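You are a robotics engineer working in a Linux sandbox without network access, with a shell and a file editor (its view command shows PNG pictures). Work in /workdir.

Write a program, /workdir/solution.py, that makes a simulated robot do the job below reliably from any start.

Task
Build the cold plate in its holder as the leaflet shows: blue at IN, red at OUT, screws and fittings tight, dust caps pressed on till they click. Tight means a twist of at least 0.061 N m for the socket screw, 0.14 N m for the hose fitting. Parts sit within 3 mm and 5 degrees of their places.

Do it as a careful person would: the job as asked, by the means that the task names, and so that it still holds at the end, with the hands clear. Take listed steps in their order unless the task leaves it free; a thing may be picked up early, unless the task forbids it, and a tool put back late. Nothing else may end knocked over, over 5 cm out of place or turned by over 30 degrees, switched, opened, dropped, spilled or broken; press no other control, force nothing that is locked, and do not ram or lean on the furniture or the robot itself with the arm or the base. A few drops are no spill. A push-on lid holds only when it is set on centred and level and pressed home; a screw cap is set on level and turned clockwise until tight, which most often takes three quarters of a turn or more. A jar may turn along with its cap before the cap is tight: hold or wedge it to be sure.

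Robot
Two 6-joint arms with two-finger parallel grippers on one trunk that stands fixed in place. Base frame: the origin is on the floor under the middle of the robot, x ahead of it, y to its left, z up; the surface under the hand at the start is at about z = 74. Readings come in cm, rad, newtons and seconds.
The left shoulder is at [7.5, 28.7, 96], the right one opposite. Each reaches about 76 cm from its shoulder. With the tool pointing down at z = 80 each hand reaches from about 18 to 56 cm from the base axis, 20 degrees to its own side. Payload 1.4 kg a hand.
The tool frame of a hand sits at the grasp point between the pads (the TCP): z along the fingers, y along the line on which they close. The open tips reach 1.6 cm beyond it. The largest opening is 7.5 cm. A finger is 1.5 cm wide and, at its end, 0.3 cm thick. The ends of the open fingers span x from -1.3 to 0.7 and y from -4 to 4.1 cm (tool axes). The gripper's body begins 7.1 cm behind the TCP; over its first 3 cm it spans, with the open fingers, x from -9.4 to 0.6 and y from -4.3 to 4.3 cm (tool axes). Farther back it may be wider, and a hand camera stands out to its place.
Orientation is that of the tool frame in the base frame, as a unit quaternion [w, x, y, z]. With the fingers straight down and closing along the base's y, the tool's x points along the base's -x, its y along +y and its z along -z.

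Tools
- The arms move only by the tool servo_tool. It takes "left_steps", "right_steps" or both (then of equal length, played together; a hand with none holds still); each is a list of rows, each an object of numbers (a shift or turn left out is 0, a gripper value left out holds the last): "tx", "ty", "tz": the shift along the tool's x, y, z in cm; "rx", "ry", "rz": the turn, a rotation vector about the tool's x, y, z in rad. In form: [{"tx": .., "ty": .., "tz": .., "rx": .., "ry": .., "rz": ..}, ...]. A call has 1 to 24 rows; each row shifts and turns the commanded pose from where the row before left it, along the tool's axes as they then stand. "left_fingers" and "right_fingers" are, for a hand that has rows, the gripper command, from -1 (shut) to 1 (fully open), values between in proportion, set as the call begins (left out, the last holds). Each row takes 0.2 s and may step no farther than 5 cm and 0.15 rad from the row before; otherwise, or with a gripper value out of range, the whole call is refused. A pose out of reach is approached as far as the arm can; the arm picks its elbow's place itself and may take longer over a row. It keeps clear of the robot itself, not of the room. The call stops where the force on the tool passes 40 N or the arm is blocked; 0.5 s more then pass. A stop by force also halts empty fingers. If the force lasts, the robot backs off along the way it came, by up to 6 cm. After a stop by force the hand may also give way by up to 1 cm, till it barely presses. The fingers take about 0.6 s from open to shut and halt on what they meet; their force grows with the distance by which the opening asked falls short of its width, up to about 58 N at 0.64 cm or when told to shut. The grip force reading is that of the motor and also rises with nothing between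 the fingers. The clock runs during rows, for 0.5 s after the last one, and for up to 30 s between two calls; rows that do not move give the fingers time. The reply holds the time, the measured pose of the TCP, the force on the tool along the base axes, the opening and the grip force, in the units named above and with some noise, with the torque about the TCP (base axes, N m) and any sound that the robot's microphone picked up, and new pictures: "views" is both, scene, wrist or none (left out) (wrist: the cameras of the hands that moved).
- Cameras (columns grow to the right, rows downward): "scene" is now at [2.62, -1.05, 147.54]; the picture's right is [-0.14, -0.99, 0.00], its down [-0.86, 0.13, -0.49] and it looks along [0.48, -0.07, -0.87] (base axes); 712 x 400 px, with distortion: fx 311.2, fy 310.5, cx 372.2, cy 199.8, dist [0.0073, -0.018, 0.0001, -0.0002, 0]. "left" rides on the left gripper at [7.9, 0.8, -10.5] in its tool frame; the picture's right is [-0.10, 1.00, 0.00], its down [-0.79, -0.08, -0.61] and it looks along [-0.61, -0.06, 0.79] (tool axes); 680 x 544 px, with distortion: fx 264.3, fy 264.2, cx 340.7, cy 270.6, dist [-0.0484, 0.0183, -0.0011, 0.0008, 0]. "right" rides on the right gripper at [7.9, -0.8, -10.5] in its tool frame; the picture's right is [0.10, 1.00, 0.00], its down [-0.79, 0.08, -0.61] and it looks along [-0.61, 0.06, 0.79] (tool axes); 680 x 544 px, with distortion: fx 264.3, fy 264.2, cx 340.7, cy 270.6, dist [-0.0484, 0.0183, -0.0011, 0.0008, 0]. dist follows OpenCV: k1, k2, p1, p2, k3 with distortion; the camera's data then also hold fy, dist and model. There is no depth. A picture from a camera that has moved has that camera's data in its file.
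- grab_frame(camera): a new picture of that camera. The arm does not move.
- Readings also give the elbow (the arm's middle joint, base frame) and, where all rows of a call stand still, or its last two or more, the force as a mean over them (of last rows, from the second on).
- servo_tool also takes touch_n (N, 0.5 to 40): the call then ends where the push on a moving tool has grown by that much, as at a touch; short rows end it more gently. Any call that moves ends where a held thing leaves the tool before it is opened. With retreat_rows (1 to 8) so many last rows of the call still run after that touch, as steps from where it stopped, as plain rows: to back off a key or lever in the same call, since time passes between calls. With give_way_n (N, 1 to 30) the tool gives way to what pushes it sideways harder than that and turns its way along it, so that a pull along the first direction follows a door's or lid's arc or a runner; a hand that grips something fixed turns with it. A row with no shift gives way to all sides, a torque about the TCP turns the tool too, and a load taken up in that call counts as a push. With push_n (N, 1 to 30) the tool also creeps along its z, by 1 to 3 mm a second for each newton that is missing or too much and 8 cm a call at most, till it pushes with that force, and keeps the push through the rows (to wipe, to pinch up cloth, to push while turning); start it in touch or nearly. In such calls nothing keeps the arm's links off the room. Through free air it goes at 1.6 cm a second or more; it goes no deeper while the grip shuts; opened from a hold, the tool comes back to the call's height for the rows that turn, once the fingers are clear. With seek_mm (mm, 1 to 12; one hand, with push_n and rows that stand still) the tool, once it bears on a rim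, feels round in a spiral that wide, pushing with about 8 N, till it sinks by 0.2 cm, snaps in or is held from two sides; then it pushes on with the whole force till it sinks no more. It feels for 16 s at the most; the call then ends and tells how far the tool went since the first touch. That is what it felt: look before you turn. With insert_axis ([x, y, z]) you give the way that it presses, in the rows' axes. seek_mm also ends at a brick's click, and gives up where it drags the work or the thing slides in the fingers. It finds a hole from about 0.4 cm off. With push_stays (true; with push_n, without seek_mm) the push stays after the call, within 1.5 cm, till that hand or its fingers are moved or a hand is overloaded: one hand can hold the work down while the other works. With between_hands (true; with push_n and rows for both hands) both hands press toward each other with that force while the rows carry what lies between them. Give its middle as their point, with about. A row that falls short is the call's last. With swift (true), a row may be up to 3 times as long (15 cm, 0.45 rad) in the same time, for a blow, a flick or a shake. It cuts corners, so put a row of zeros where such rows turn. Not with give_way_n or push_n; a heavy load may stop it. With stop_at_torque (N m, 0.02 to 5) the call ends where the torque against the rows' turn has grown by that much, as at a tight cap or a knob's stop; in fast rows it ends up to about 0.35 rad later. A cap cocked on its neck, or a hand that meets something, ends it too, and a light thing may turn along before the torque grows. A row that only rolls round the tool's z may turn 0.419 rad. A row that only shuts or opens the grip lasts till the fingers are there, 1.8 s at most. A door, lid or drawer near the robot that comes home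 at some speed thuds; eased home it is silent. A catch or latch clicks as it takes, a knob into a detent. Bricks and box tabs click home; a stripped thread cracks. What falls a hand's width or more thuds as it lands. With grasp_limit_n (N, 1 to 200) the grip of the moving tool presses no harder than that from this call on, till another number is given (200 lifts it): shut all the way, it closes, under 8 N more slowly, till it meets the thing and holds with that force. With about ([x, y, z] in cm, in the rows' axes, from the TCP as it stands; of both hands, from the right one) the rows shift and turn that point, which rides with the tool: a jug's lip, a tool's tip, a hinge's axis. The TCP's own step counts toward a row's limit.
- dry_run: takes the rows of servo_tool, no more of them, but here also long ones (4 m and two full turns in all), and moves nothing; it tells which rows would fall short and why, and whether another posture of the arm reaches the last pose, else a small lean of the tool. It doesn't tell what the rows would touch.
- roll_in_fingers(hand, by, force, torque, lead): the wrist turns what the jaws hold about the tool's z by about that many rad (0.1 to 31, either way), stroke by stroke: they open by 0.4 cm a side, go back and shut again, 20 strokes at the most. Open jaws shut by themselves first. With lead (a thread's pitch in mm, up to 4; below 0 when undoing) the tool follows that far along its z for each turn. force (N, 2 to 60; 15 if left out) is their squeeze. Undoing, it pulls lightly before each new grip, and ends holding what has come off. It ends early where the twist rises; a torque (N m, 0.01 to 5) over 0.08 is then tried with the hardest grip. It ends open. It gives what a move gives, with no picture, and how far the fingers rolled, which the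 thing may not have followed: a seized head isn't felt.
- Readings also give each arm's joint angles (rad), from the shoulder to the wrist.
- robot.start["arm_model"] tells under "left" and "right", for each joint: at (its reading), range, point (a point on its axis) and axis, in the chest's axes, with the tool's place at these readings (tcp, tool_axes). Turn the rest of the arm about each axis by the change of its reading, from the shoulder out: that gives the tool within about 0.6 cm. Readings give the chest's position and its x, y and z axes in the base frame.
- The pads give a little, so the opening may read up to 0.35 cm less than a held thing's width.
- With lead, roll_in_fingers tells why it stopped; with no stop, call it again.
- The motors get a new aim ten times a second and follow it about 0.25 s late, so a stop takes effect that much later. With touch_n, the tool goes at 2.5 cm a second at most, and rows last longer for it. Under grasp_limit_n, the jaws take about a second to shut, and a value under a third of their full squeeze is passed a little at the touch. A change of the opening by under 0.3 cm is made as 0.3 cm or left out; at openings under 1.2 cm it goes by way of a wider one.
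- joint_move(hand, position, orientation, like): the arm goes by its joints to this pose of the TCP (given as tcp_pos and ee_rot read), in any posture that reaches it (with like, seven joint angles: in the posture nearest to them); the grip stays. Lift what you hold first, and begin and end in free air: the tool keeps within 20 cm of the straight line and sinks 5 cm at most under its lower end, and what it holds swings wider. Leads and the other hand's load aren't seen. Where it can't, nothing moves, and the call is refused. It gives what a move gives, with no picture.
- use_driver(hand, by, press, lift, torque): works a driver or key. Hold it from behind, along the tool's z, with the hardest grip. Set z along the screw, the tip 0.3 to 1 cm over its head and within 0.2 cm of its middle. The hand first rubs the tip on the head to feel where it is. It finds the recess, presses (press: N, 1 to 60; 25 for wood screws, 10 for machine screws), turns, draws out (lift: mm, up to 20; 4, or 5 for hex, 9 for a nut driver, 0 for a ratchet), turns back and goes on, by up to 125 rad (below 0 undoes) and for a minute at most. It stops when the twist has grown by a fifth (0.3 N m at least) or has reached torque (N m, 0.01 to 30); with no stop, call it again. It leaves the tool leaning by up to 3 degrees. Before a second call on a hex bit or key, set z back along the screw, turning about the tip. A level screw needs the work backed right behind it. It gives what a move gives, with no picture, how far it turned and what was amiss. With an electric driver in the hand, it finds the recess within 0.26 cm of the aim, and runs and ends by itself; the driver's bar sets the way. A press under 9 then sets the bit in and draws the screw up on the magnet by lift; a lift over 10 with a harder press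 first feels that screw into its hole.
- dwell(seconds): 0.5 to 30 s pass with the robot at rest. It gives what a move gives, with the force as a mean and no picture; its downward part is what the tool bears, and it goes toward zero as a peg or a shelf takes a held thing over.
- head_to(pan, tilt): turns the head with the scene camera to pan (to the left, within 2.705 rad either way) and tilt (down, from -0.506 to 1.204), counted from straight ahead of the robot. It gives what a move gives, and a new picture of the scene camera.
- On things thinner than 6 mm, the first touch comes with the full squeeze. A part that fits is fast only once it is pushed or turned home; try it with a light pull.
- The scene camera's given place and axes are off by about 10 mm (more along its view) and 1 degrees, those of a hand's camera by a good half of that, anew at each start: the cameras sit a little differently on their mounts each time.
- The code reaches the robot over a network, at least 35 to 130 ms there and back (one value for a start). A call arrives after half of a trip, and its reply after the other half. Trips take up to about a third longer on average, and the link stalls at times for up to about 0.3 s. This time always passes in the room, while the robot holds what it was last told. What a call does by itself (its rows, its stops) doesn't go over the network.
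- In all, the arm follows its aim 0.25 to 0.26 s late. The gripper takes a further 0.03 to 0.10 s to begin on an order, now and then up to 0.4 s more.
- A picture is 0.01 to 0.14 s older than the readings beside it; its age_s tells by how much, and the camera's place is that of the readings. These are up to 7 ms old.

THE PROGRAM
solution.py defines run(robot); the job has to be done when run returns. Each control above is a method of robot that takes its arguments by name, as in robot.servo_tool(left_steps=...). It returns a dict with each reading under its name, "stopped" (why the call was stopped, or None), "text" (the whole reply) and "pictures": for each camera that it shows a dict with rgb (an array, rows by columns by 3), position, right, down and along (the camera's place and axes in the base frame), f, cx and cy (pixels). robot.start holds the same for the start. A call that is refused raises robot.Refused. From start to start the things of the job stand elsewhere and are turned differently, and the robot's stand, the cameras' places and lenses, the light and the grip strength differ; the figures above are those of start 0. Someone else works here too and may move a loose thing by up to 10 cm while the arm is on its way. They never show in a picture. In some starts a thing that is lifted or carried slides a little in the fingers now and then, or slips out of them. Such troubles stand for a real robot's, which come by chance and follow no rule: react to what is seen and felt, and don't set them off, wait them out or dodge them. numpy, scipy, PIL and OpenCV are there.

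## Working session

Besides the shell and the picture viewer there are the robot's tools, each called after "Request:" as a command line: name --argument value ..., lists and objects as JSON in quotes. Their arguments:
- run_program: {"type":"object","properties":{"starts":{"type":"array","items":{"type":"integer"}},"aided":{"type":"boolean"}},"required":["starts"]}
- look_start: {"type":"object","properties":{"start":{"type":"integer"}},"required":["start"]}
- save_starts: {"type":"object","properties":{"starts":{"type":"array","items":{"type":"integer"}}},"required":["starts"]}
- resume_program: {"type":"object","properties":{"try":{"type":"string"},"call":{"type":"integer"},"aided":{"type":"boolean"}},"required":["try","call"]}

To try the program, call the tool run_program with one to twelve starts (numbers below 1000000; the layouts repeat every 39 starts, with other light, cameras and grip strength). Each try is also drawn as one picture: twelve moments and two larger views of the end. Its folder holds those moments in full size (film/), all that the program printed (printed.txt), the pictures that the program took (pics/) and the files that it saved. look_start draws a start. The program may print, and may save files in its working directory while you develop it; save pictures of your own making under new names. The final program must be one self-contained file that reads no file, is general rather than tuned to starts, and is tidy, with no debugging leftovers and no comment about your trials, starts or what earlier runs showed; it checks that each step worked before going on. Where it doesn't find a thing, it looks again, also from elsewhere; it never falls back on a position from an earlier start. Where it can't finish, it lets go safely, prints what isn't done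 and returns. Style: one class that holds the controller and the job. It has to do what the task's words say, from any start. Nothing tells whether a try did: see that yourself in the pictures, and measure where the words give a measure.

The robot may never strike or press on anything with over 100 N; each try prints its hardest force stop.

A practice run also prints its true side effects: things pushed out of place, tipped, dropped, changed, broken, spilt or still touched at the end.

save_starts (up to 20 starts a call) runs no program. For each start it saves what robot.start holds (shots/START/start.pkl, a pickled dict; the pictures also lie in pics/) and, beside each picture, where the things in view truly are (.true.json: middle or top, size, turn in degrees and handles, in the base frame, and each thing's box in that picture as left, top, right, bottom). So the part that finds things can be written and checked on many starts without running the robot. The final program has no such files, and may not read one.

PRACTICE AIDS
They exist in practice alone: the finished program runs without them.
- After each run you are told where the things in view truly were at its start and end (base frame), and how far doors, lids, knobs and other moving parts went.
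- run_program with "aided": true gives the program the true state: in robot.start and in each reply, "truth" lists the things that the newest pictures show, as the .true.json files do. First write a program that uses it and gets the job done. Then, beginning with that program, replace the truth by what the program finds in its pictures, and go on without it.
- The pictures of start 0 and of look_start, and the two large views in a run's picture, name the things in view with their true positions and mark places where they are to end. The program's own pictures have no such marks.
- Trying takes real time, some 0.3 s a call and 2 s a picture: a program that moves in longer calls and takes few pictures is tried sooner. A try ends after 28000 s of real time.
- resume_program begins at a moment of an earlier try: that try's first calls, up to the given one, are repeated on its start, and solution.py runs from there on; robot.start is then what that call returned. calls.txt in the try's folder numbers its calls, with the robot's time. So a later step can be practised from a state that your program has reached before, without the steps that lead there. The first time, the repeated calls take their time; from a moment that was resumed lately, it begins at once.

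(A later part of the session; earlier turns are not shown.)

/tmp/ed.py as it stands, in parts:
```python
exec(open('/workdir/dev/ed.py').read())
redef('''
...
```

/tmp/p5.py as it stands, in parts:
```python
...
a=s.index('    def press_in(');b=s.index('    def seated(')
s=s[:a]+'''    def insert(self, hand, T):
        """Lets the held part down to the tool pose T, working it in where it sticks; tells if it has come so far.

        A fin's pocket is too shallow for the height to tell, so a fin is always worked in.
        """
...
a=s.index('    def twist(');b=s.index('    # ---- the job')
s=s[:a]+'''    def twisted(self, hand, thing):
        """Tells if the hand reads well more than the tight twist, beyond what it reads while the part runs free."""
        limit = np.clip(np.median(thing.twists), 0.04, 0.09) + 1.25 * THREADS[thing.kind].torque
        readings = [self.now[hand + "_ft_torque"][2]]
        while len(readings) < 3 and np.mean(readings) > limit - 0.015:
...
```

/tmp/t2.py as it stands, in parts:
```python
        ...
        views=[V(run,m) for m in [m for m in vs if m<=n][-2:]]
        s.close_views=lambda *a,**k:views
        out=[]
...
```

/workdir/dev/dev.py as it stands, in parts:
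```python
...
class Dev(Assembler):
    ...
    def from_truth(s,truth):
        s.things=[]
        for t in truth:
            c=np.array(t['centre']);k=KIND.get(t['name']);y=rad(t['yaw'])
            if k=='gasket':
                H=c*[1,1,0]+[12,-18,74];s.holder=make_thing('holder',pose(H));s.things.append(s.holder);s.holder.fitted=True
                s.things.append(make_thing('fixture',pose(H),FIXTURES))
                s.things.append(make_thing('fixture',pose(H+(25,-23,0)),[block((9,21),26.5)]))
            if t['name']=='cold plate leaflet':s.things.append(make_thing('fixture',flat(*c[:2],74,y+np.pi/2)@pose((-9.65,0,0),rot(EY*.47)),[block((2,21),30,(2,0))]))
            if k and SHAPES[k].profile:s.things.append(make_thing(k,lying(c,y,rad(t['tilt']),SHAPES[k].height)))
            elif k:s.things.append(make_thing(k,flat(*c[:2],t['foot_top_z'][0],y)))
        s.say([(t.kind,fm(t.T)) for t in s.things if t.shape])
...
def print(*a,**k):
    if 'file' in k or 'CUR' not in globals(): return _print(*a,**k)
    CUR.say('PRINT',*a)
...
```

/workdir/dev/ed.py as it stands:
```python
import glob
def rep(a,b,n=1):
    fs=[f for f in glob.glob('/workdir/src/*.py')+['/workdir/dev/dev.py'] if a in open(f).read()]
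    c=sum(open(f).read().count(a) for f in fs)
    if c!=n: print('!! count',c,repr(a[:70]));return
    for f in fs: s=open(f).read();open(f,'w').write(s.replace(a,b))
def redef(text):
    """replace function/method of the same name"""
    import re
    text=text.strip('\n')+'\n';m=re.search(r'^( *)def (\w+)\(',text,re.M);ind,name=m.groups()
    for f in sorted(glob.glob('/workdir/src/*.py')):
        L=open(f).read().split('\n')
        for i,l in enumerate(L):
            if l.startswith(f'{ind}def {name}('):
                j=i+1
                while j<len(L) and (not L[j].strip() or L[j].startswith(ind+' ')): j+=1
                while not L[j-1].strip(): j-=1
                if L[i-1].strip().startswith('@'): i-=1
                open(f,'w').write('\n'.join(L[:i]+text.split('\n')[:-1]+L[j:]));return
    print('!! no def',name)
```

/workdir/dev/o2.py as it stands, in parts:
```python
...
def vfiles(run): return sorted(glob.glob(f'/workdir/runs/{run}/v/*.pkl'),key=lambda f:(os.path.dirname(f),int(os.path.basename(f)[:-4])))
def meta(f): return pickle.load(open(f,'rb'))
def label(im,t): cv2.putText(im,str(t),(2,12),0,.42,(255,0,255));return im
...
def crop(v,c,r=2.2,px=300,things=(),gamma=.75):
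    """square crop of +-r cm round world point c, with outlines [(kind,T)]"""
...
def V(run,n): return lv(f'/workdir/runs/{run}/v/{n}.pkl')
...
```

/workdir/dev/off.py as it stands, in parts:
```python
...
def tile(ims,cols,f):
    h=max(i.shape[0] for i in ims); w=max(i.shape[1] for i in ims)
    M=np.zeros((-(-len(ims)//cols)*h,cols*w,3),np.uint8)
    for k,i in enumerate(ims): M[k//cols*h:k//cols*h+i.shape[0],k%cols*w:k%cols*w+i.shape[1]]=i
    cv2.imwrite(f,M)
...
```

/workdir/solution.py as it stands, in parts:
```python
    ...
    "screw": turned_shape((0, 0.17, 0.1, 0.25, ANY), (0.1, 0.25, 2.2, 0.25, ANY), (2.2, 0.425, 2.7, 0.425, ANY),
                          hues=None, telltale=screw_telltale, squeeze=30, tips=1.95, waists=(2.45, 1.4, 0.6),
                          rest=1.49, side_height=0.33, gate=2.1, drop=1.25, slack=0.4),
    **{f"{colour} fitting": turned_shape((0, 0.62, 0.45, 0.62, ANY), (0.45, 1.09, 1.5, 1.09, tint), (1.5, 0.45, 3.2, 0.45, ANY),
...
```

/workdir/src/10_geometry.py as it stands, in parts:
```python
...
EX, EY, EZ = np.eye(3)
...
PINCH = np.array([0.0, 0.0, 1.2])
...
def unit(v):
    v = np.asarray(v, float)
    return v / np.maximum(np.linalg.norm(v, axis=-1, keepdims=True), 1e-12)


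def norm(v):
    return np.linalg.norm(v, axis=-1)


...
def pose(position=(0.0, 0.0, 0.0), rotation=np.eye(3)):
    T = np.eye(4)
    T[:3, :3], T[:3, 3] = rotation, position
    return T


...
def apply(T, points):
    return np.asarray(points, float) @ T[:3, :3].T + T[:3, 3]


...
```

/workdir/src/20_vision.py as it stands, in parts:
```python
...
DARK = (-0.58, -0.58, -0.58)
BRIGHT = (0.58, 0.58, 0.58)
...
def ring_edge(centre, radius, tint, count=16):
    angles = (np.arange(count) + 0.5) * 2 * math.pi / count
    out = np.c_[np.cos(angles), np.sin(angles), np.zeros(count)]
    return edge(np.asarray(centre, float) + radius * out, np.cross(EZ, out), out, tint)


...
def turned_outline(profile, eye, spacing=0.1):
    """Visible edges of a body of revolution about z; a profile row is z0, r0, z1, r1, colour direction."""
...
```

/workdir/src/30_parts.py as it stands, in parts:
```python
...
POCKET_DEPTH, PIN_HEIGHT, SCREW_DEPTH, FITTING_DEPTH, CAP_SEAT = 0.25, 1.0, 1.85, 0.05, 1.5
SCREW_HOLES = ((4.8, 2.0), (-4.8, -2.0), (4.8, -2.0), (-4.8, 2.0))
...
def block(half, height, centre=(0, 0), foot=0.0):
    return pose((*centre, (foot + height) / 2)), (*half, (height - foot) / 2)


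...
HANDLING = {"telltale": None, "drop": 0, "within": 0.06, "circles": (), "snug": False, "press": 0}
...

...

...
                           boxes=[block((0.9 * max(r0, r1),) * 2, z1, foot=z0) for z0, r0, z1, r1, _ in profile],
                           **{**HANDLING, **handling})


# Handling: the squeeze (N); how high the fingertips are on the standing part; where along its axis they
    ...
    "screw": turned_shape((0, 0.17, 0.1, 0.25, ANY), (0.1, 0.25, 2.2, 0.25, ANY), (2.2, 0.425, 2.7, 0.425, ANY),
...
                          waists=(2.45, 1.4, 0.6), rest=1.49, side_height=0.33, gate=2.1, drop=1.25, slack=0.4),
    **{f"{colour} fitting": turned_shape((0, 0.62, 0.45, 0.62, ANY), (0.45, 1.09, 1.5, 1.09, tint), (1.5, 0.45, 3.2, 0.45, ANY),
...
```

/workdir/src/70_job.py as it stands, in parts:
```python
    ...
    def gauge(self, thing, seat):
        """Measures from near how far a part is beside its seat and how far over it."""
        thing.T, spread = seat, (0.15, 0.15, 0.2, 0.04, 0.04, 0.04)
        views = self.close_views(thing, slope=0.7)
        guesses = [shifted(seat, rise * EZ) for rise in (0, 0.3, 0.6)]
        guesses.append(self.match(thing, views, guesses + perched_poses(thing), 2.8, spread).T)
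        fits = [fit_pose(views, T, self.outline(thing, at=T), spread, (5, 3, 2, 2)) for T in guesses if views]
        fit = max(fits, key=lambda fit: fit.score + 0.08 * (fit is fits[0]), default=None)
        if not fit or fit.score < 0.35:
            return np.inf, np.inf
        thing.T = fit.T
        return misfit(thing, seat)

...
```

View /tmp/a.png

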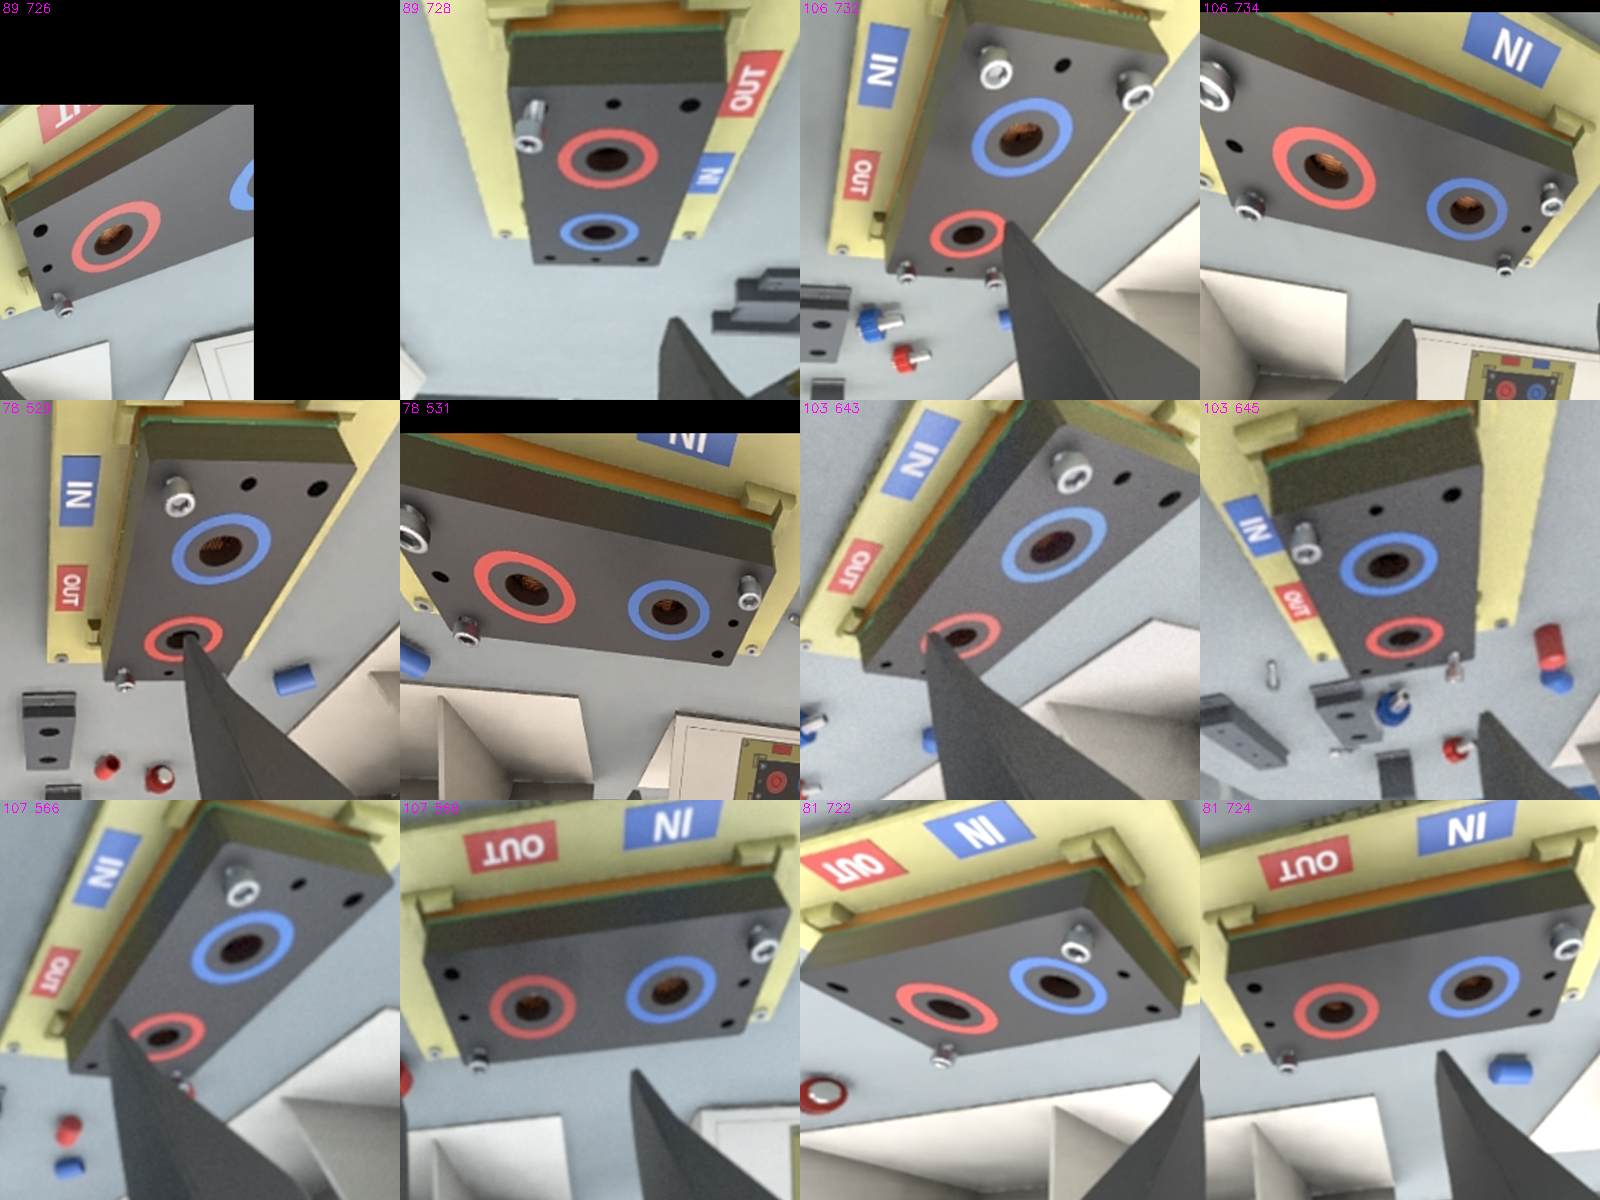

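```bash
cd /workdir && sed -n '/^ANY/,/^def make_view/p;/^def ring_edge/,/^def /p' src/20_vision.py | head -40; cat > /tmp/e.py <<'E'
exec(open('/workdir/dev/ed.py').read())
redef('''
def turned_shape(*profile, marks=(), **handling):
    """Marks are rings on the top, each a radius and a colour direction."""
    height = profile[-1][2]

    def outline(eye):
        rings = [ring_edge(height * EZ, radius, tint, 20) for radius, tint in marks if unit(eye - height * EZ)[2] > 0.5]
        return np.vstack([turned_outline(profile, eye)] + rings)
    return SimpleNamespace(outline=outline, height=height, profile=profile, half=(max(row[1] for row in profile),) * 2,
                           boxes=[block((0.9 * max(r0, r1),) * 2, z1, foot=z0) for z0, r0, z1, r1, _ in profile],
                           **{**HANDLING, **handling})
''')
rep("hues=None, telltale=screw_telltale, squeeze=30, tips=1.95, waists=(2.45, 1.4, 0.6),\n                          rest=1.49,","marks=((0.41, BRIGHT), (0.22, DARK)), hues=None, telltale=screw_telltale, squeeze=30, tips=1.95,\n                          waists=(2.45, 1.4, 0.6), rest=1.49,")
E
python /tmp/e.py; python /tmp/t2.py; sed -n '/^def measure_edges/,/^def sweep/p' src/20_vision.py
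```

```text
ANY = (0.0, 0.0, 0.0)
DARK = (-0.58, -0.58, -0.58)
BRIGHT = (0.58, 0.58, 0.58)
YELLOW = (0.7, 0.7, -1.0)
RED = (1.0, -1.0, 0.0)
BLUE = (-1.0, 0.0, 1.0)
GREEN = (-1.0, 1.0, 0.0)
BORDER = 80
RESTING = (0.5, 0.5, 0.1, 0.015, 0.015, 0.2)


def make_view(picture, T=None):
def ring_edge(centre, radius, tint, count=16):
    angles = (np.arange(count) + 0.5) * 2 * math.pi / count
    out = np.c_[np.cos(angles), np.sin(angles), np.zeros(count)]
    return edge(np.asarray(centre, float) + radius * out, np.cross(EZ, out), out, tint)


def corners(half):
103 612 ['0.07 0.11 [0.61, 0.58, 0.32, 0.63]', '2.42 2.46 [0.24, 0.2, 0.05, 0.36]'] ] y-170.0 t9 z[75.7, 78.5]
103 645 ['0.11 -0.05 [0.45, 0.44, 0.27, 0.43]', '0.01 0.31 [0.27, 0.41, 0.38, 0.32]'] ] y120.0 t0 z[75.5, 78.2]
103 680 ['0.20 0.07 [0.49, 0.36, 0.25, 0.76]', 'inf inf [0.1, 0.08, 0.04, 0.23]'] ] y-57.0 t7 z[75.7, 78.5]
103 719 ['0.05 -0.08 [0.65, 0.29, 0.21, 0.65]'] ] y59.0 t0 z[75.5, 78.2]
106 518 ['0.05 0.04 [0.55, 0.24, 0.22, 0.55]', '2.37 -2.16 [0.25, 0.36, 0.15, 0.53]'] ] y110.0 t0 z[75.5, 78.2]
106 574 ['0.36 -0.12 [0.23, 0.25, 0.26, 0.55]', 'inf inf [0.08, 0.04, 0.1, 0.24]'] ] y-134.0 t0 z[75.5, 78.2]
106 668 ['0.13 -0.06 [0.79, 0.28, 0.23, 0.55]', 'inf inf [0.31, 0.06, 0.05, 0.22]'] ] y165.0 t0 z[75.5, 78.2]
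106 734 ['0.56 -0.07 [0.22, 0.15, 0.17, 0.45]'] ] y172.0 t0 z[75.5, 78.2]
107 503 ['0.12 -0.02 [0.63, 0.4, 0.31, 0.56]', 'inf inf [0.09, 0.11, 0.09, 0.18]'] ] y-180.0 t0 z[75.5, 78.2]
107 568 ['0.04 -0.05 [0.53, 0.3, 0.29, 0.53]', 'inf inf [0.19, 0.24, 0.17, 0.35]'] ] y-150.0 t0 z[75.5, 78.2]
107 607 ['0.02 -0.07 [0.79, 0.36, 0.34, 0.79]', 'inf inf [0.32, 0.32, 0.22, 0.25]'] ] y-134.0 t0 z[75.5, 78.2]
107 684 ['0.10 -0.04 [0.69, 0.32, 0.33, 0.7]'] ] y133.0 t0 z[75.5, 78.2]
78 379 ['0.02 -0.03 [0.63, 0.55, 0.32, 0.63]', 'inf inf [0.12, 0.12, 0.16, 0.27]'] ] y-122.0 t0 z[75.5, 78.2]
78 416 ['0.13 0.01 [0.76, 0.41, 0.42, 0.77]', '2.66 0.40 [0.21, 0.11, 0.18, 0.37]'] ] y135.0 t0 z[75.5, 78.2]
78 474 ['0.07 -0.11 [0.71, 0.34, 0.3, 0.73]', 'inf inf [0.24, 0.23, 0.15, 0.33]'] ] y-97.0 t0 z[75.5, 78.2]
78 531 ['inf inf [0.23, 0.22, 0.16, 0.19]'] ] y134.0 t0 z[75.5, 78.2]
78 577 ['0.12 0.04 [0.71, 0.2, 0.2, 0.73]'] ] y-52.0 t0 z[75.5, 78.2]
81 663 ['0.01 0.03 [0.43, 0.37, 0.21, 0.41]', 'inf inf [0.0, 0.0, 0.0, 0.0]'] ] y-31.0 t0 z[75.5, 78.2]
81 724 ['0.11 -0.06 [0.68, 0.3, 0.29, 0.69]', 'inf inf [0.19, 0.2, 0.13, 0.25]'] ] y-131.0 t0 z[75.5, 78.2]
81 792 ['0.09 -0.13 [0.7, 0.24, 0.18, 0.71]', '1.48 0.54 [0.28, 0.26, 0.29, 0.37]'] ] y156.0 t0 z[75.5, 78.2]
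89 728 ['0.15 0.33 [0.35, 0.51, 0.47, 0.63]', 'inf inf [0.3, 0.31, 0.11, 0.38]'] ] y161.0 t9 z[75.7, 78.5]
def measure_edges(view, T, edges, reach):
    """Looks across each projected edge sample for the picture's edge.

    Gives the samples' pixel shifts per step of the pose, the shifts found, and the edges' contrast.
    """
    points, pixels, along, normal, slope = edges_in_picture(view, T, edges)
    seen = sample(view.hidden, pixels, 255) == 0
    if not seen.any():
        return np.zeros((0, 6)), np.zeros(0), np.zeros(0), seen
    rows = np.hstack([slope, np.cross(points - T[:3, 3], slope)])[seen]
    steps = np.arange(-2 * reach - 3, 2 * reach + 4) / 2
    strip = pixels[seen, None] + normal[seen, None] * steps[:, None]
    profile = sum(sample(view.image, strip + k * along[seen, None]) for k in (-1, 0, 1)) / 3
    change = profile[:, :-4] - profile[:, 4:]
    tint = edges[seen, None, 9:]
    contrast = np.where(np.any(tint, 2), np.sum(change * tint, 2), norm(change))
    before, here, after = contrast[:, :-2], contrast[:, 1:-1], contrast[:, 2:]
    steps = steps[3:-3]
    peaks = np.where((here >= before) & (here > after), np.maximum(here, 0), 0)
    best = (np.arange(len(rows)), np.argmax(peaks * np.exp(-(steps / reach) ** 2), 1))
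    curve = np.minimum(before[best] - 2 * here[best] + after[best], -1e-6)
    shift = steps[best[1]] + np.clip(0.25 * (before[best] - after[best]) / curve, -0.25, 0.25)
    return rows, shift, peaks[best], seen


def fit_pose(views, T, outline, spread, reaches=(6, 3, 2), basis=np.eye(6)):
    """Refines pose T of a shape against the views.

    outline(eye) gives the shape's edges as seen from a point in its own frame. The pose may change
    along the columns of basis, by about spread each.
    """
    start, belief = T, np.diag(1 / np.square(spread))
    reduce = np.linalg.pinv(basis)
    for reach in reaches:
        found = [measure_edges(v, T, outline(apply(inverse(T), v.T[:3, 3])), reach) for v in views]
        rows, shift, contrast = (np.concatenate([f[k] for f in found]) for k in range(3))
        rows, trust = rows @ basis, np.clip(contrast / 0.1 - 0.15, 0, 1)
        moved, step = reduce @ offset(start, T), np.zeros(basis.shape[1])
        for scale in np.geomspace(reach, max(0.5, reach / 6), 5):
            weight = trust / (1 + ((shift - rows @ step) / scale) ** 2) ** 2 / max(3 * scale, 2) ** 2
            info = rows.T @ (rows * weight[:, None])
            step = np.linalg.solve(info + belief, rows.T @ (weight * shift) - belief @ moved)
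        T = nudged(T, basis @ step)
    match = trust * np.exp(-0.5 * ((shift - rows @ step) / 0.8) ** 2)
    return SimpleNamespace(T=T, info=info, count=len(match), score=float(match.sum() / max(len(match), 25)))


def sweep(view, guesses, outline, radius):
```

```bash
cd /workdir; grep -h "SEATED screw" runs/044_start106/o.txt runs/044_start103/o.txt | cut -c1-150; cat > /tmp/t3.py <<'E'
exec(open('/workdir/dev/o2.py').read())
ims=[]
for run,n,k in (('044_start106',574,1),('044_start106',734,3),('044_start103',680,2)):
    vs=[int(os.path.basename(f)[:-4]) for f in vfiles(run)]
    for m in [m for m in vs if m<=n][-2:]:
        v=V(run,m);T=[T for k_,T in v.things if k_=='manifold'][0];S=T@pose((*SCREW_HOLES[k],1.6-SCREW_DEPTH))
        ims.append(label(crop(v,apply(S,2.3*EZ),4,480,[('manifold',T),('screw',S),('holder',v.things[0][1])]),f'{run[9:]} {m} {v.hand}'))
tile(ims,3,'/tmp/a.png')
E
python /tmp/t3.py
```

```text
[518] SEATED screw True [0.71, 0.37, 0.34, 0.28] TRUE d[-0.71  0.05  0.5 ] y110.0 t0 z[75.5, 78.2]
[574] SEATED screw True [0.58, 0.41, 0.46, 0.46] TRUE d[-0.74  0.04  0.5 ] y-134.0 t0 z[75.5, 78.2]
[668] SEATED screw True [0.7, 0.47, 0.42, 0.41] TRUE d[-0.71  0.04  0.5 ] y165.0 t0 z[75.5, 78.2]
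[734] SEATED screw True [0.54, 0.35, 0.31, 0.2] TRUE d[-0.74  0.05  0.5 ] y172.0 t0 z[75.5, 78.2]
[612] SEATED screw True [0.52, 0.31, 0.3, 0.3] TRUE d[-1.08  0.29  2.5 ] y-170.0 t9 z[75.7, 78.5]
[645] SEATED screw True [0.69, 0.47, 0.39, 0.47] TRUE d[-0.03  0.31  0.5 ] y120.0 t0 z[75.5, 78.2]
[680] SEATED screw True [0.5, 0.45, 0.47, 0.43] TRUE d[-1.08  0.31  2.5 ] y-57.0 t7 z[75.7, 78.5]
[719] SEATED screw True [0.54, 0.4, 0.34, 0.35] TRUE d[-0.03  0.29  0.5 ] y59.0 t0 z[75.5, 78.2]
```

View /tmp/a.png

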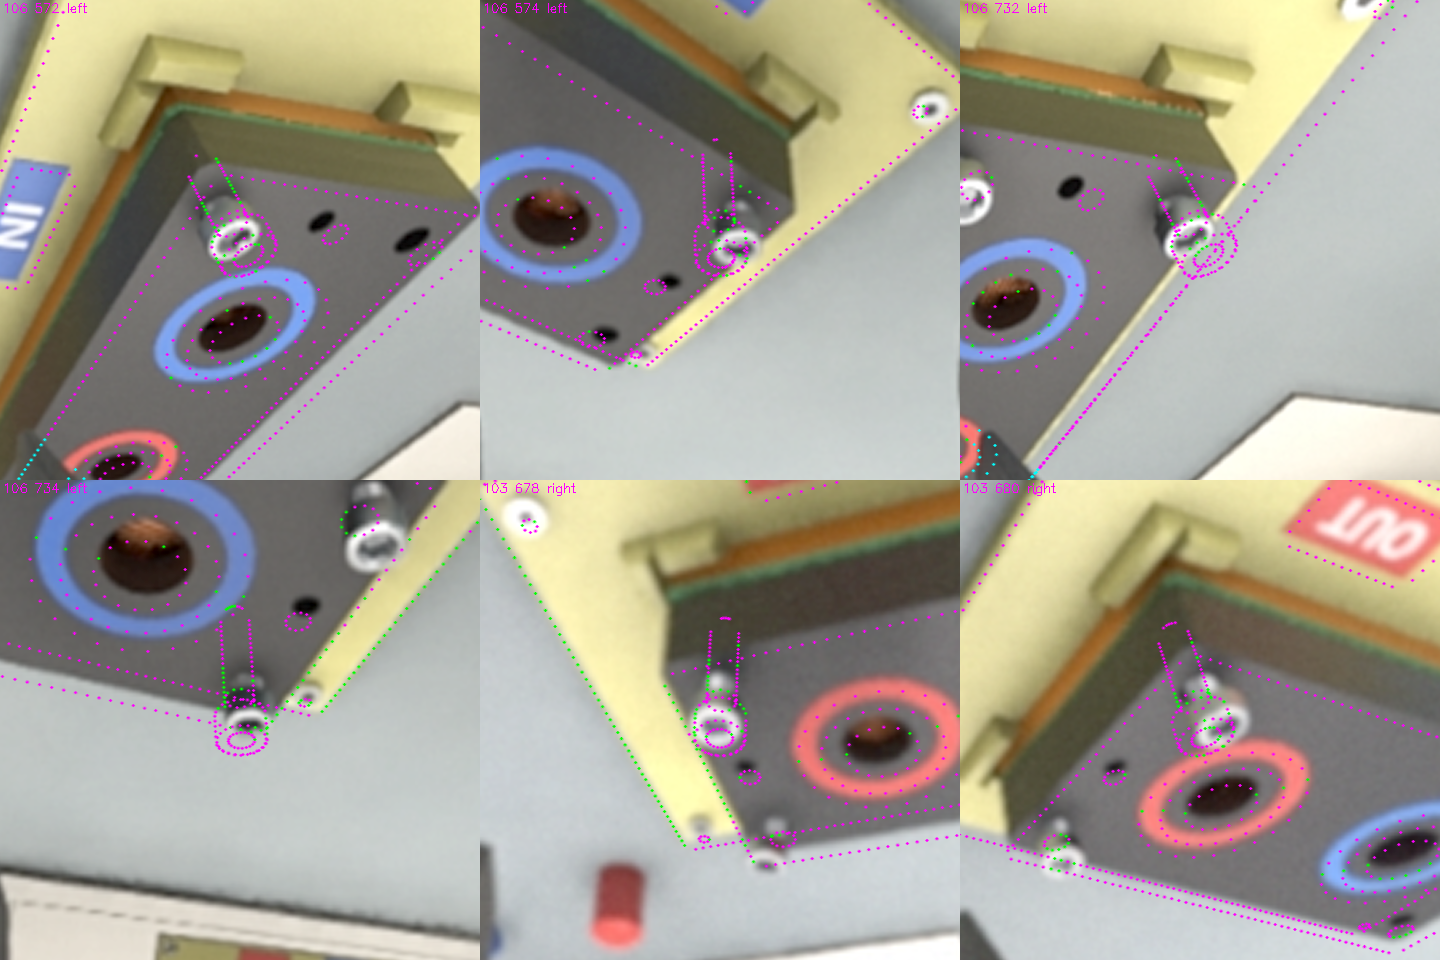

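```bash
cd /workdir && sed -i 's/        s.close_views=lambda/        views=[s.anchor(v.hand,v) for v in views]\n        s.close_views=lambda/' /tmp/t2.py && python /tmp/t2.py | cut -c1-130
```

```text
103 612 ['0.19 0.15 [0.69, 0.66, 0.26, 0.75]', 'inf inf [0.29, 0.29, 0.11, 0.3]'] ] y-170.0 t9 z[75.7, 78.5]
103 645 ['0.03 -0.06 [0.74, 0.31, 0.31, 0.75]', '0.01 0.51 [0.29, 0.49, 0.5, 0.31]'] ] y120.0 t0 z[75.5, 78.2]
103 680 ['0.11 0.24 [0.5, 0.72, 0.39, 0.77]', 'inf inf [0.19, 0.16, 0.16, 0.22]'] ] y-57.0 t7 z[75.7, 78.5]
103 719 ['0.04 -0.06 [0.65, 0.29, 0.21, 0.4]'] ] y59.0 t0 z[75.5, 78.2]
106 518 ['0.04 -0.06 [0.73, 0.24, 0.17, 0.73]', '2.36 -2.16 [0.3, 0.37, 0.15, 0.53]'] ] y110.0 t0 z[75.5, 78.2]
106 574 ['0.03 -0.01 [0.67, 0.35, 0.37, 0.68]', 'inf inf [0.11, 0.14, 0.16, 0.24]'] ] y-134.0 t0 z[75.5, 78.2]
106 668 ['0.04 -0.05 [0.81, 0.32, 0.23, 0.81]', '0.03 0.07 [0.35, 0.18, 0.12, 0.43]'] ] y165.0 t0 z[75.5, 78.2]
106 734 ['0.04 -0.05 [0.64, 0.25, 0.25, 0.64]'] ] y172.0 t0 z[75.5, 78.2]
107 503 ['0.03 -0.02 [0.64, 0.58, 0.31, 0.64]', 'inf inf [0.1, 0.12, 0.13, 0.18]'] ] y-180.0 t0 z[75.5, 78.2]
107 568 ['0.01 -0.02 [0.67, 0.36, 0.35, 0.67]', 'inf inf [0.16, 0.24, 0.2, 0.34]'] ] y-150.0 t0 z[75.5, 78.2]
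107 607 ['0.02 -0.05 [0.8, 0.37, 0.35, 0.81]', 'inf inf [0.31, 0.35, 0.21, 0.26]'] ] y-134.0 t0 z[75.5, 78.2]
107 684 ['0.02 -0.05 [0.7, 0.32, 0.29, 0.7]'] ] y133.0 t0 z[75.5, 78.2]
78 379 ['0.02 -0.04 [0.73, 0.29, 0.32, 0.73]', 'inf inf [0.11, 0.11, 0.16, 0.27]'] ] y-122.0 t0 z[75.5, 78.2]
78 416 ['0.03 -0.04 [0.79, 0.41, 0.44, 0.79]', '2.57 0.37 [0.22, 0.25, 0.18, 0.37]'] ] y135.0 t0 z[75.5, 78.2]
78 474 ['0.02 -0.06 [0.74, 0.33, 0.32, 0.74]', '0.02 0.02 [0.35, 0.33, 0.2, 0.36]'] ] y-97.0 t0 z[75.5, 78.2]
78 531 ['inf inf [0.22, 0.19, 0.15, 0.21]'] ] y134.0 t0 z[75.5, 78.2]
78 577 ['0.04 -0.06 [0.74, 0.24, 0.22, 0.76]'] ] y-52.0 t0 z[75.5, 78.2]
81 663 ['0.02 -0.04 [0.6, 0.2, 0.19, 0.6]', 'inf inf [0.0, 0.0, 0.0, 0.0]'] ] y-31.0 t0 z[75.5, 78.2]
81 724 ['0.01 -0.03 [0.73, 0.33, 0.27, 0.73]', 'inf inf [0.19, 0.21, 0.17, 0.25]'] ] y-131.0 t0 z[75.5, 78.2]
81 792 ['0.01 -0.03 [0.76, 0.25, 0.22, 0.76]', '1.34 0.24 [0.28, 0.26, 0.29, 0.39]'] ] y156.0 t0 z[75.5, 78.2]
89 728 ['0.14 0.19 [0.34, 0.54, 0.33, 0.66]', 'inf inf [0.32, 0.32, 0.13, 0.32]'] ] y161.0 t9 z[75.7, 78.5]
```

```bash
cd /workdir && python - <<'E'
import glob,re,collections
d=collections.defaultdict(list)
for f in glob.glob('runs/04[34]_*/o.txt'):
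    for l in open(f):
        m=re.search(r'SEATED (?:\w+ )?(\w+) (True|False) (\[[^\]]*\])',l)
        if m and m[1]!='screw': d[m[1],m[2]].append(max(eval(m[3].replace('np.float64',''))))
for k in sorted(d):print(k,sorted(d[k]))
E
grep -n -E "cap" runs/044_start78/o.txt | head -20 | cut -c1-170
```

```text
('base', 'True') [0.87, 0.88, 0.91, 0.91, 0.91, 0.91, 0.91, 0.92, 0.92, 0.93, 0.93, 0.93, 0.94, 0.94, 0.94, 0.94, 0.95, 0.96]
('fin', 'True') [0.49, 0.64, 0.65, 0.68, 0.79, 0.8, 0.8, 0.84, 0.84, 0.85, 0.86, 0.86, 0.89, 0.9, 0.9, 0.91, 0.91, 0.91, 0.91, 0.91, 0.91, 0.92, 0.92, 0.92, 0.92, 0.92, 0.93, 0.94, 0.95, 0.95, 0.95, 0.96]
('fitting', 'True') [0.61, 0.64, 0.64, 0.65, 0.65, 0.66, 0.66, 0.67]
('gasket', 'False') [0.18]
('gasket', 'True') [0.78, 0.81, 0.82, 0.82, 0.82, 0.82, 0.85, 0.85, 0.85, 0.87, 0.87, 0.87, 0.89, 0.9]
('manifold', 'True') [0.52, 0.66, 0.77, 0.87, 0.87, 0.9, 0.93, 0.93, 0.94, 0.94, 0.95, 0.96, 0.96, 0.97]
13:[93] inspect blue cap True 0.83 s0.9 (59.39,-13.26,74.63|y36.4 t90.2@-148) TRUE d[-1.98  0.62  0.75] y34.0 t90 z[74.0, 75.4]
14:[97] inspect red cap True 0.95 s0.0 (49.13,-25.79,74.75|y-106.3 t89.5@-110) TRUE d[-0.65  1.03 -0.63] y72.0 t90 z[74.0, 75.4]
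281:[689] plan blue cap (59.39,-13.26,74.63|y36.4 t90.2@-148) right way5 lean39 m6.93 f0.0 
323:[793] PRINT Mishap: the blue cap does not go into its seat
```

```bash
cd /workdir && cat > /tmp/e.py <<'E'
exec(open('/workdir/dev/ed.py').read())
rep("if not fit or fit.score < 0.35:\n            return np.inf, np.inf","if not fit or fit.score < 0.45:\n            return np.inf, np.inf")
E
python /tmp/e.py; sed -n 275,323p runs/044_start78/o.txt | cut -c1-175
```

```text
[679] lower 0.09 4 calls
[681] grasp 0.73 2 1.2 -0.1 -1.5 0.0 2.2 -0.0 (49.79,-5.44,77.31|y12.1 t0.3@13) TRUE d[ 1.04  0.89 -0.1 ] y-150.0 t0 z[77.3, 80.5]
[681] misfit 0.02 0.01 0.1 0.1 0.1 -0.1 0.3 -1.1 TRUE d[ 1.04  0.89 -0.1 ] y-150.0 t0 z[77.3, 80.5]
[689] misfit 0.02 0.01 0.2 0.2 0.1 0.3 -0.7 -0.0 TRUE d[ 1.23  0.95 -0.11] y-151.0 t0 z[77.3, 80.5]
[689] SEATED red fitting True [0.63, 0.61, 0.36, 0.64] TRUE d[1.2  1.03 0.  ] y-151.0 t0 z[77.3, 80.5]
[689] CHECKPOINT red fitting
[689] plan blue cap (59.39,-13.26,74.63|y36.4 t90.2@-148) right way5 lean39 m6.93 f0.0 
[691] find True 0.96 (59.40,-13.22,74.75|y36.5 t90.1@-148)
[693] settle True 1 calls -0.4 -0.7 0.5 -0.3 -0.0 -0.0
[694] find True 0.77 (59.40,-13.21,74.75|y36.5 t90.2@-148)
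[695] settle True 1 calls -0.8 0.5 -0.3 0.1 0.1 0.1
[696] lower -0.12 1 calls
[699] take True w1.34
[703] witness True (47.96,6.75,86.20|y-163.9 t140.3@16)
[705] grasp 0.86 2 0.4 0.0 -0.6 -0.0 0.3 -0.0 (49.86,-0.50,82.19|y103.4 t0.8@-155) TRUE d[0.16 0.6  0.13] y-61.0 t1 z[82.2, 84.3]
[715] settle False 10 calls -0.1 1.3 2.4 0.1 -0.3 0.2
[717] grasp 0.76 2 0.1 0.0 0.1 -0.0 -0.1 -0.0 (49.97,-0.50,81.01|y103.3 t0.4@-173) TRUE d[0.07 0.55 0.91] y-61.0 t0 z[81.0, 83.1]
[725] settle True 8 calls 0.2 -0.1 1.2 0.1 -0.2 0.1
[727] grasp 0.74 2 0.0 0.0 0.1 -0.0 0.0 -0.0 (49.92,-0.62,80.85|y103.2 t0.3@-141) TRUE d[0.49 0.78 0.48] y-61.0 t0 z[80.9, 82.9]
[730] lower 0.94 3 calls
[731] circle 0.1 2 z80.23 [-1.8, 0.2, 1.4]
[732] circle 0.2 3 z80.23 [1.9, -0.6, 2.3]
[733] circle 0.3 4 z80.22 [4.8, -0.3, 3.3]
[736] grasp 0.78 2 -0.0 0.0 0.2 -0.0 -0.1 -0.0 (49.89,-0.73,81.21|y103.3 t0.5@41) TRUE d[-0.4   0.74  0.87] y-61.0 t1 z[81.2, 83.3]
[744] settle True 8 calls 0.1 0.3 0.6 0.0 -0.0 0.1
[746] grasp 0.74 2 0.2 0.0 -0.3 -0.0 -0.3 -0.0 (49.96,-0.60,80.89|y103.1 t0.2@113) TRUE d[-0.01  0.51  1.11] y-61.0 t0 z[80.9, 83.0]
[749] lower 0.93 3 calls
[750] circle 0.1 2 z80.31 [4.8, -0.9, 3.4]
[751] circle 0.2 3 z80.30 [5.2, -0.8, 2.4]
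[752] circle 0.3 4 z80.26 [5.7, 0.3, 1.6]
[755] grasp 0.78 2 0.0 0.0 0.4 -0.0 0.1 -0.0 (49.54,-0.65,81.02|y103.1 t1.4@8) TRUE d[-0.05  0.1   0.77] y-61.0 t2 z[81.0, 83.1]
[758] settle True 3 calls 0.3 -0.0 0.3 0.1 -0.4 0.1
[760] grasp 0.7 2 0.2 0.0 -0.7 -0.0 -0.3 -0.0 (50.01,-0.63,80.92|y103.3 t0.4@162) TRUE d[-0.47  0.75  0.81] y-61.0 t0 z[81.0, 83.0]
[764] settle True 4 calls 0.2 -0.5 -0.6 -0.0 0.2 -0.1
[766] grasp 0.76 2 -0.1 0.0 0.4 -0.0 -0.0 -0.0 (49.94,-0.70,80.66|y103.1 t0.2@7) TRUE d[0.18 0.55 0.38] y-61.0 t0 z[80.7, 82.8]
[769] lower 1.00 3 calls
[770] circle 0.1 2 z80.31 [2.3, -0.6, 0.7]
[771] circle 0.2 3 z80.33 [6.4, -0.2, 1.8]
[772] circle 0.3 4 z80.27 [3.8, -0.3, 2.6]
[775] grasp 0.77 2 -0.3 -0.0 0.4 -0.0 0.0 -0.0 (49.58,-0.71,81.07|y103.0 t1.4@17) TRUE d[-0.41 -0.37  0.27] y-61.0 t2 z[81.1, 83.2]
[777] settle True 2 calls 0.3 0.0 1.3 -0.0 -0.4 -0.1
[779] grasp 0.67 2 0.2 0.0 -0.6 -0.0 -0.3 -0.0 (50.01,-0.67,81.00|y103.0 t0.6@147) TRUE d[-0.43  0.15  0.96] y-61.0 t1 z[81.0, 83.1]
[784] settle True 5 calls -0.3 -0.4 -0.8 0.0 0.1 -0.1
[786] grasp 0.75 2 0.0 0.0 0.1 -0.0 0.1 -0.0 (49.92,-0.69,80.67|y103.0 t0.2@-43) TRUE d[-0.67  0.5   0.28] y-61.0 t1 z[80.7, 82.8]
[789] lower 1.03 3 calls
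[790] circle 0.1 2 z80.37 [4.3, 0.8, 2.3]
[791] circle 0.2 3 z80.29 [2.3, -0.9, 0.8]
[792] circle 0.3 4 z80.30 [6.1, 1.0, 2.6]
[793] PRINT Mishap: the blue cap does not go into its seat
```

```bash
cd /workdir && cat > /tmp/t3.py <<'E'
exec(open('/workdir/dev/o2.py').read())
import re
ims=[]
for run in ('044_start78','044_start103','044_start106','044_start107'):
    L=open(f'/workdir/runs/{run}/o.txt').read().split('\n')
    k=[i for i,l in enumerate(L) if 'plan blue cap' in l][0]
    last=None
    for l in L[k:]:
        if 'grasp' in l: last=int(l[1:l.index(']')])
        if re.search(r'\] lower',l) and last:
            tr=meta(f'/workdir/runs/{run}/v/{last}.pkl')['truth']+meta(f'/workdir/runs/{run}/v/{last-1}.pkl')['truth']
            c=max([t for t in tr if 'cap' in t['name']],key=lambda t:t['centre'][2]);f=min([t for t in tr if 'fitting' in t['name']],key=lambda t:norm(np.subtract(t['centre'],c['centre'])))
            print(run,last,l[:24],np.subtract(c['centre'],f['centre']),c['tilt'],f['tilt'],f['foot_top_z'])
            if len(ims)<4 or ('78' not in run and len(ims)<8):
                for m in (last-1,last):
                    v=V(run,m);T=max([T for k_,T in v.things if 'cap' in k_],key=lambda T:T[2,3]);ims.append(label(crop(v,apply(v.tool,PINCH)-EZ,2.5,380),f'{run[9:]} {m}'))
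            last=None
tile(ims,4,'/tmp/a.png')
E
python /tmp/t3.py
```

```text
044_start78 727 [730] lower 0.94 3 calls [0. 0. 3.] 0 0 [77.3, 80.5]
044_start78 746 [749] lower 0.93 3 calls [0.  0.1 3.1] 0 0 [77.3, 80.5]
044_start78 766 [769] lower 1.00 3 calls [0.  0.  2.8] 0 0 [77.3, 80.5]
044_start78 786 [789] lower 1.03 3 calls [-0.1  0.   2.8] 1 0 [77.3, 80.5]
044_start103 900 [903] lower 0.04 3 calls [0.  0.1 2.9] 4 0 [77.3, 80.5]
044_start103 905 [923] lower -0.25 1 call [0.1 0.  1.5] 4 0 [77.3, 80.5]
044_start103 935 [938] lower -0.07 3 call [0.  0.  2.8] 0 0 [77.3, 80.5]
044_start106 917 [921] lower -0.15 4 call [-0.1  0.   2.9] 0 0 [77.3, 80.5]
044_start106 923 [940] lower 0.02 1 calls [-0.1  0.   1.3] 0 0 [77.3, 80.5]Traceback (most recent call last):
  File "/tmp/t3.py", line 9, in <module>
    if 'grasp' in l: last=int(l[1:l.index(']')])
                                  ~~~~~~~^^^^^
ValueError: substring not found
```

View /tmp/a.png

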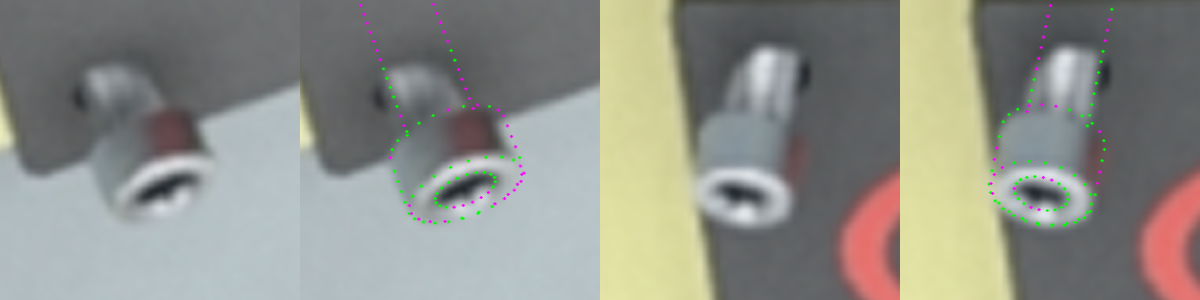

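```bash
cd /workdir && sed -i "s/if 'grasp' in l: last/if '] grasp' in l: last/" /tmp/t3.py && python /tmp/t3.py | tail -3
```

```text
044_start107 812 [815] lower 0.04 3 calls [0.1 0.  2.8] 1 0 [77.3, 80.5]
044_start107 817 [834] lower -0.04 1 call [0.  0.  1.5] 1 0 [77.3, 80.5]
044_start107 852 [855] lower -0.02 3 call [0.  0.  2.9] 1 0 [77.3, 80.5]
```

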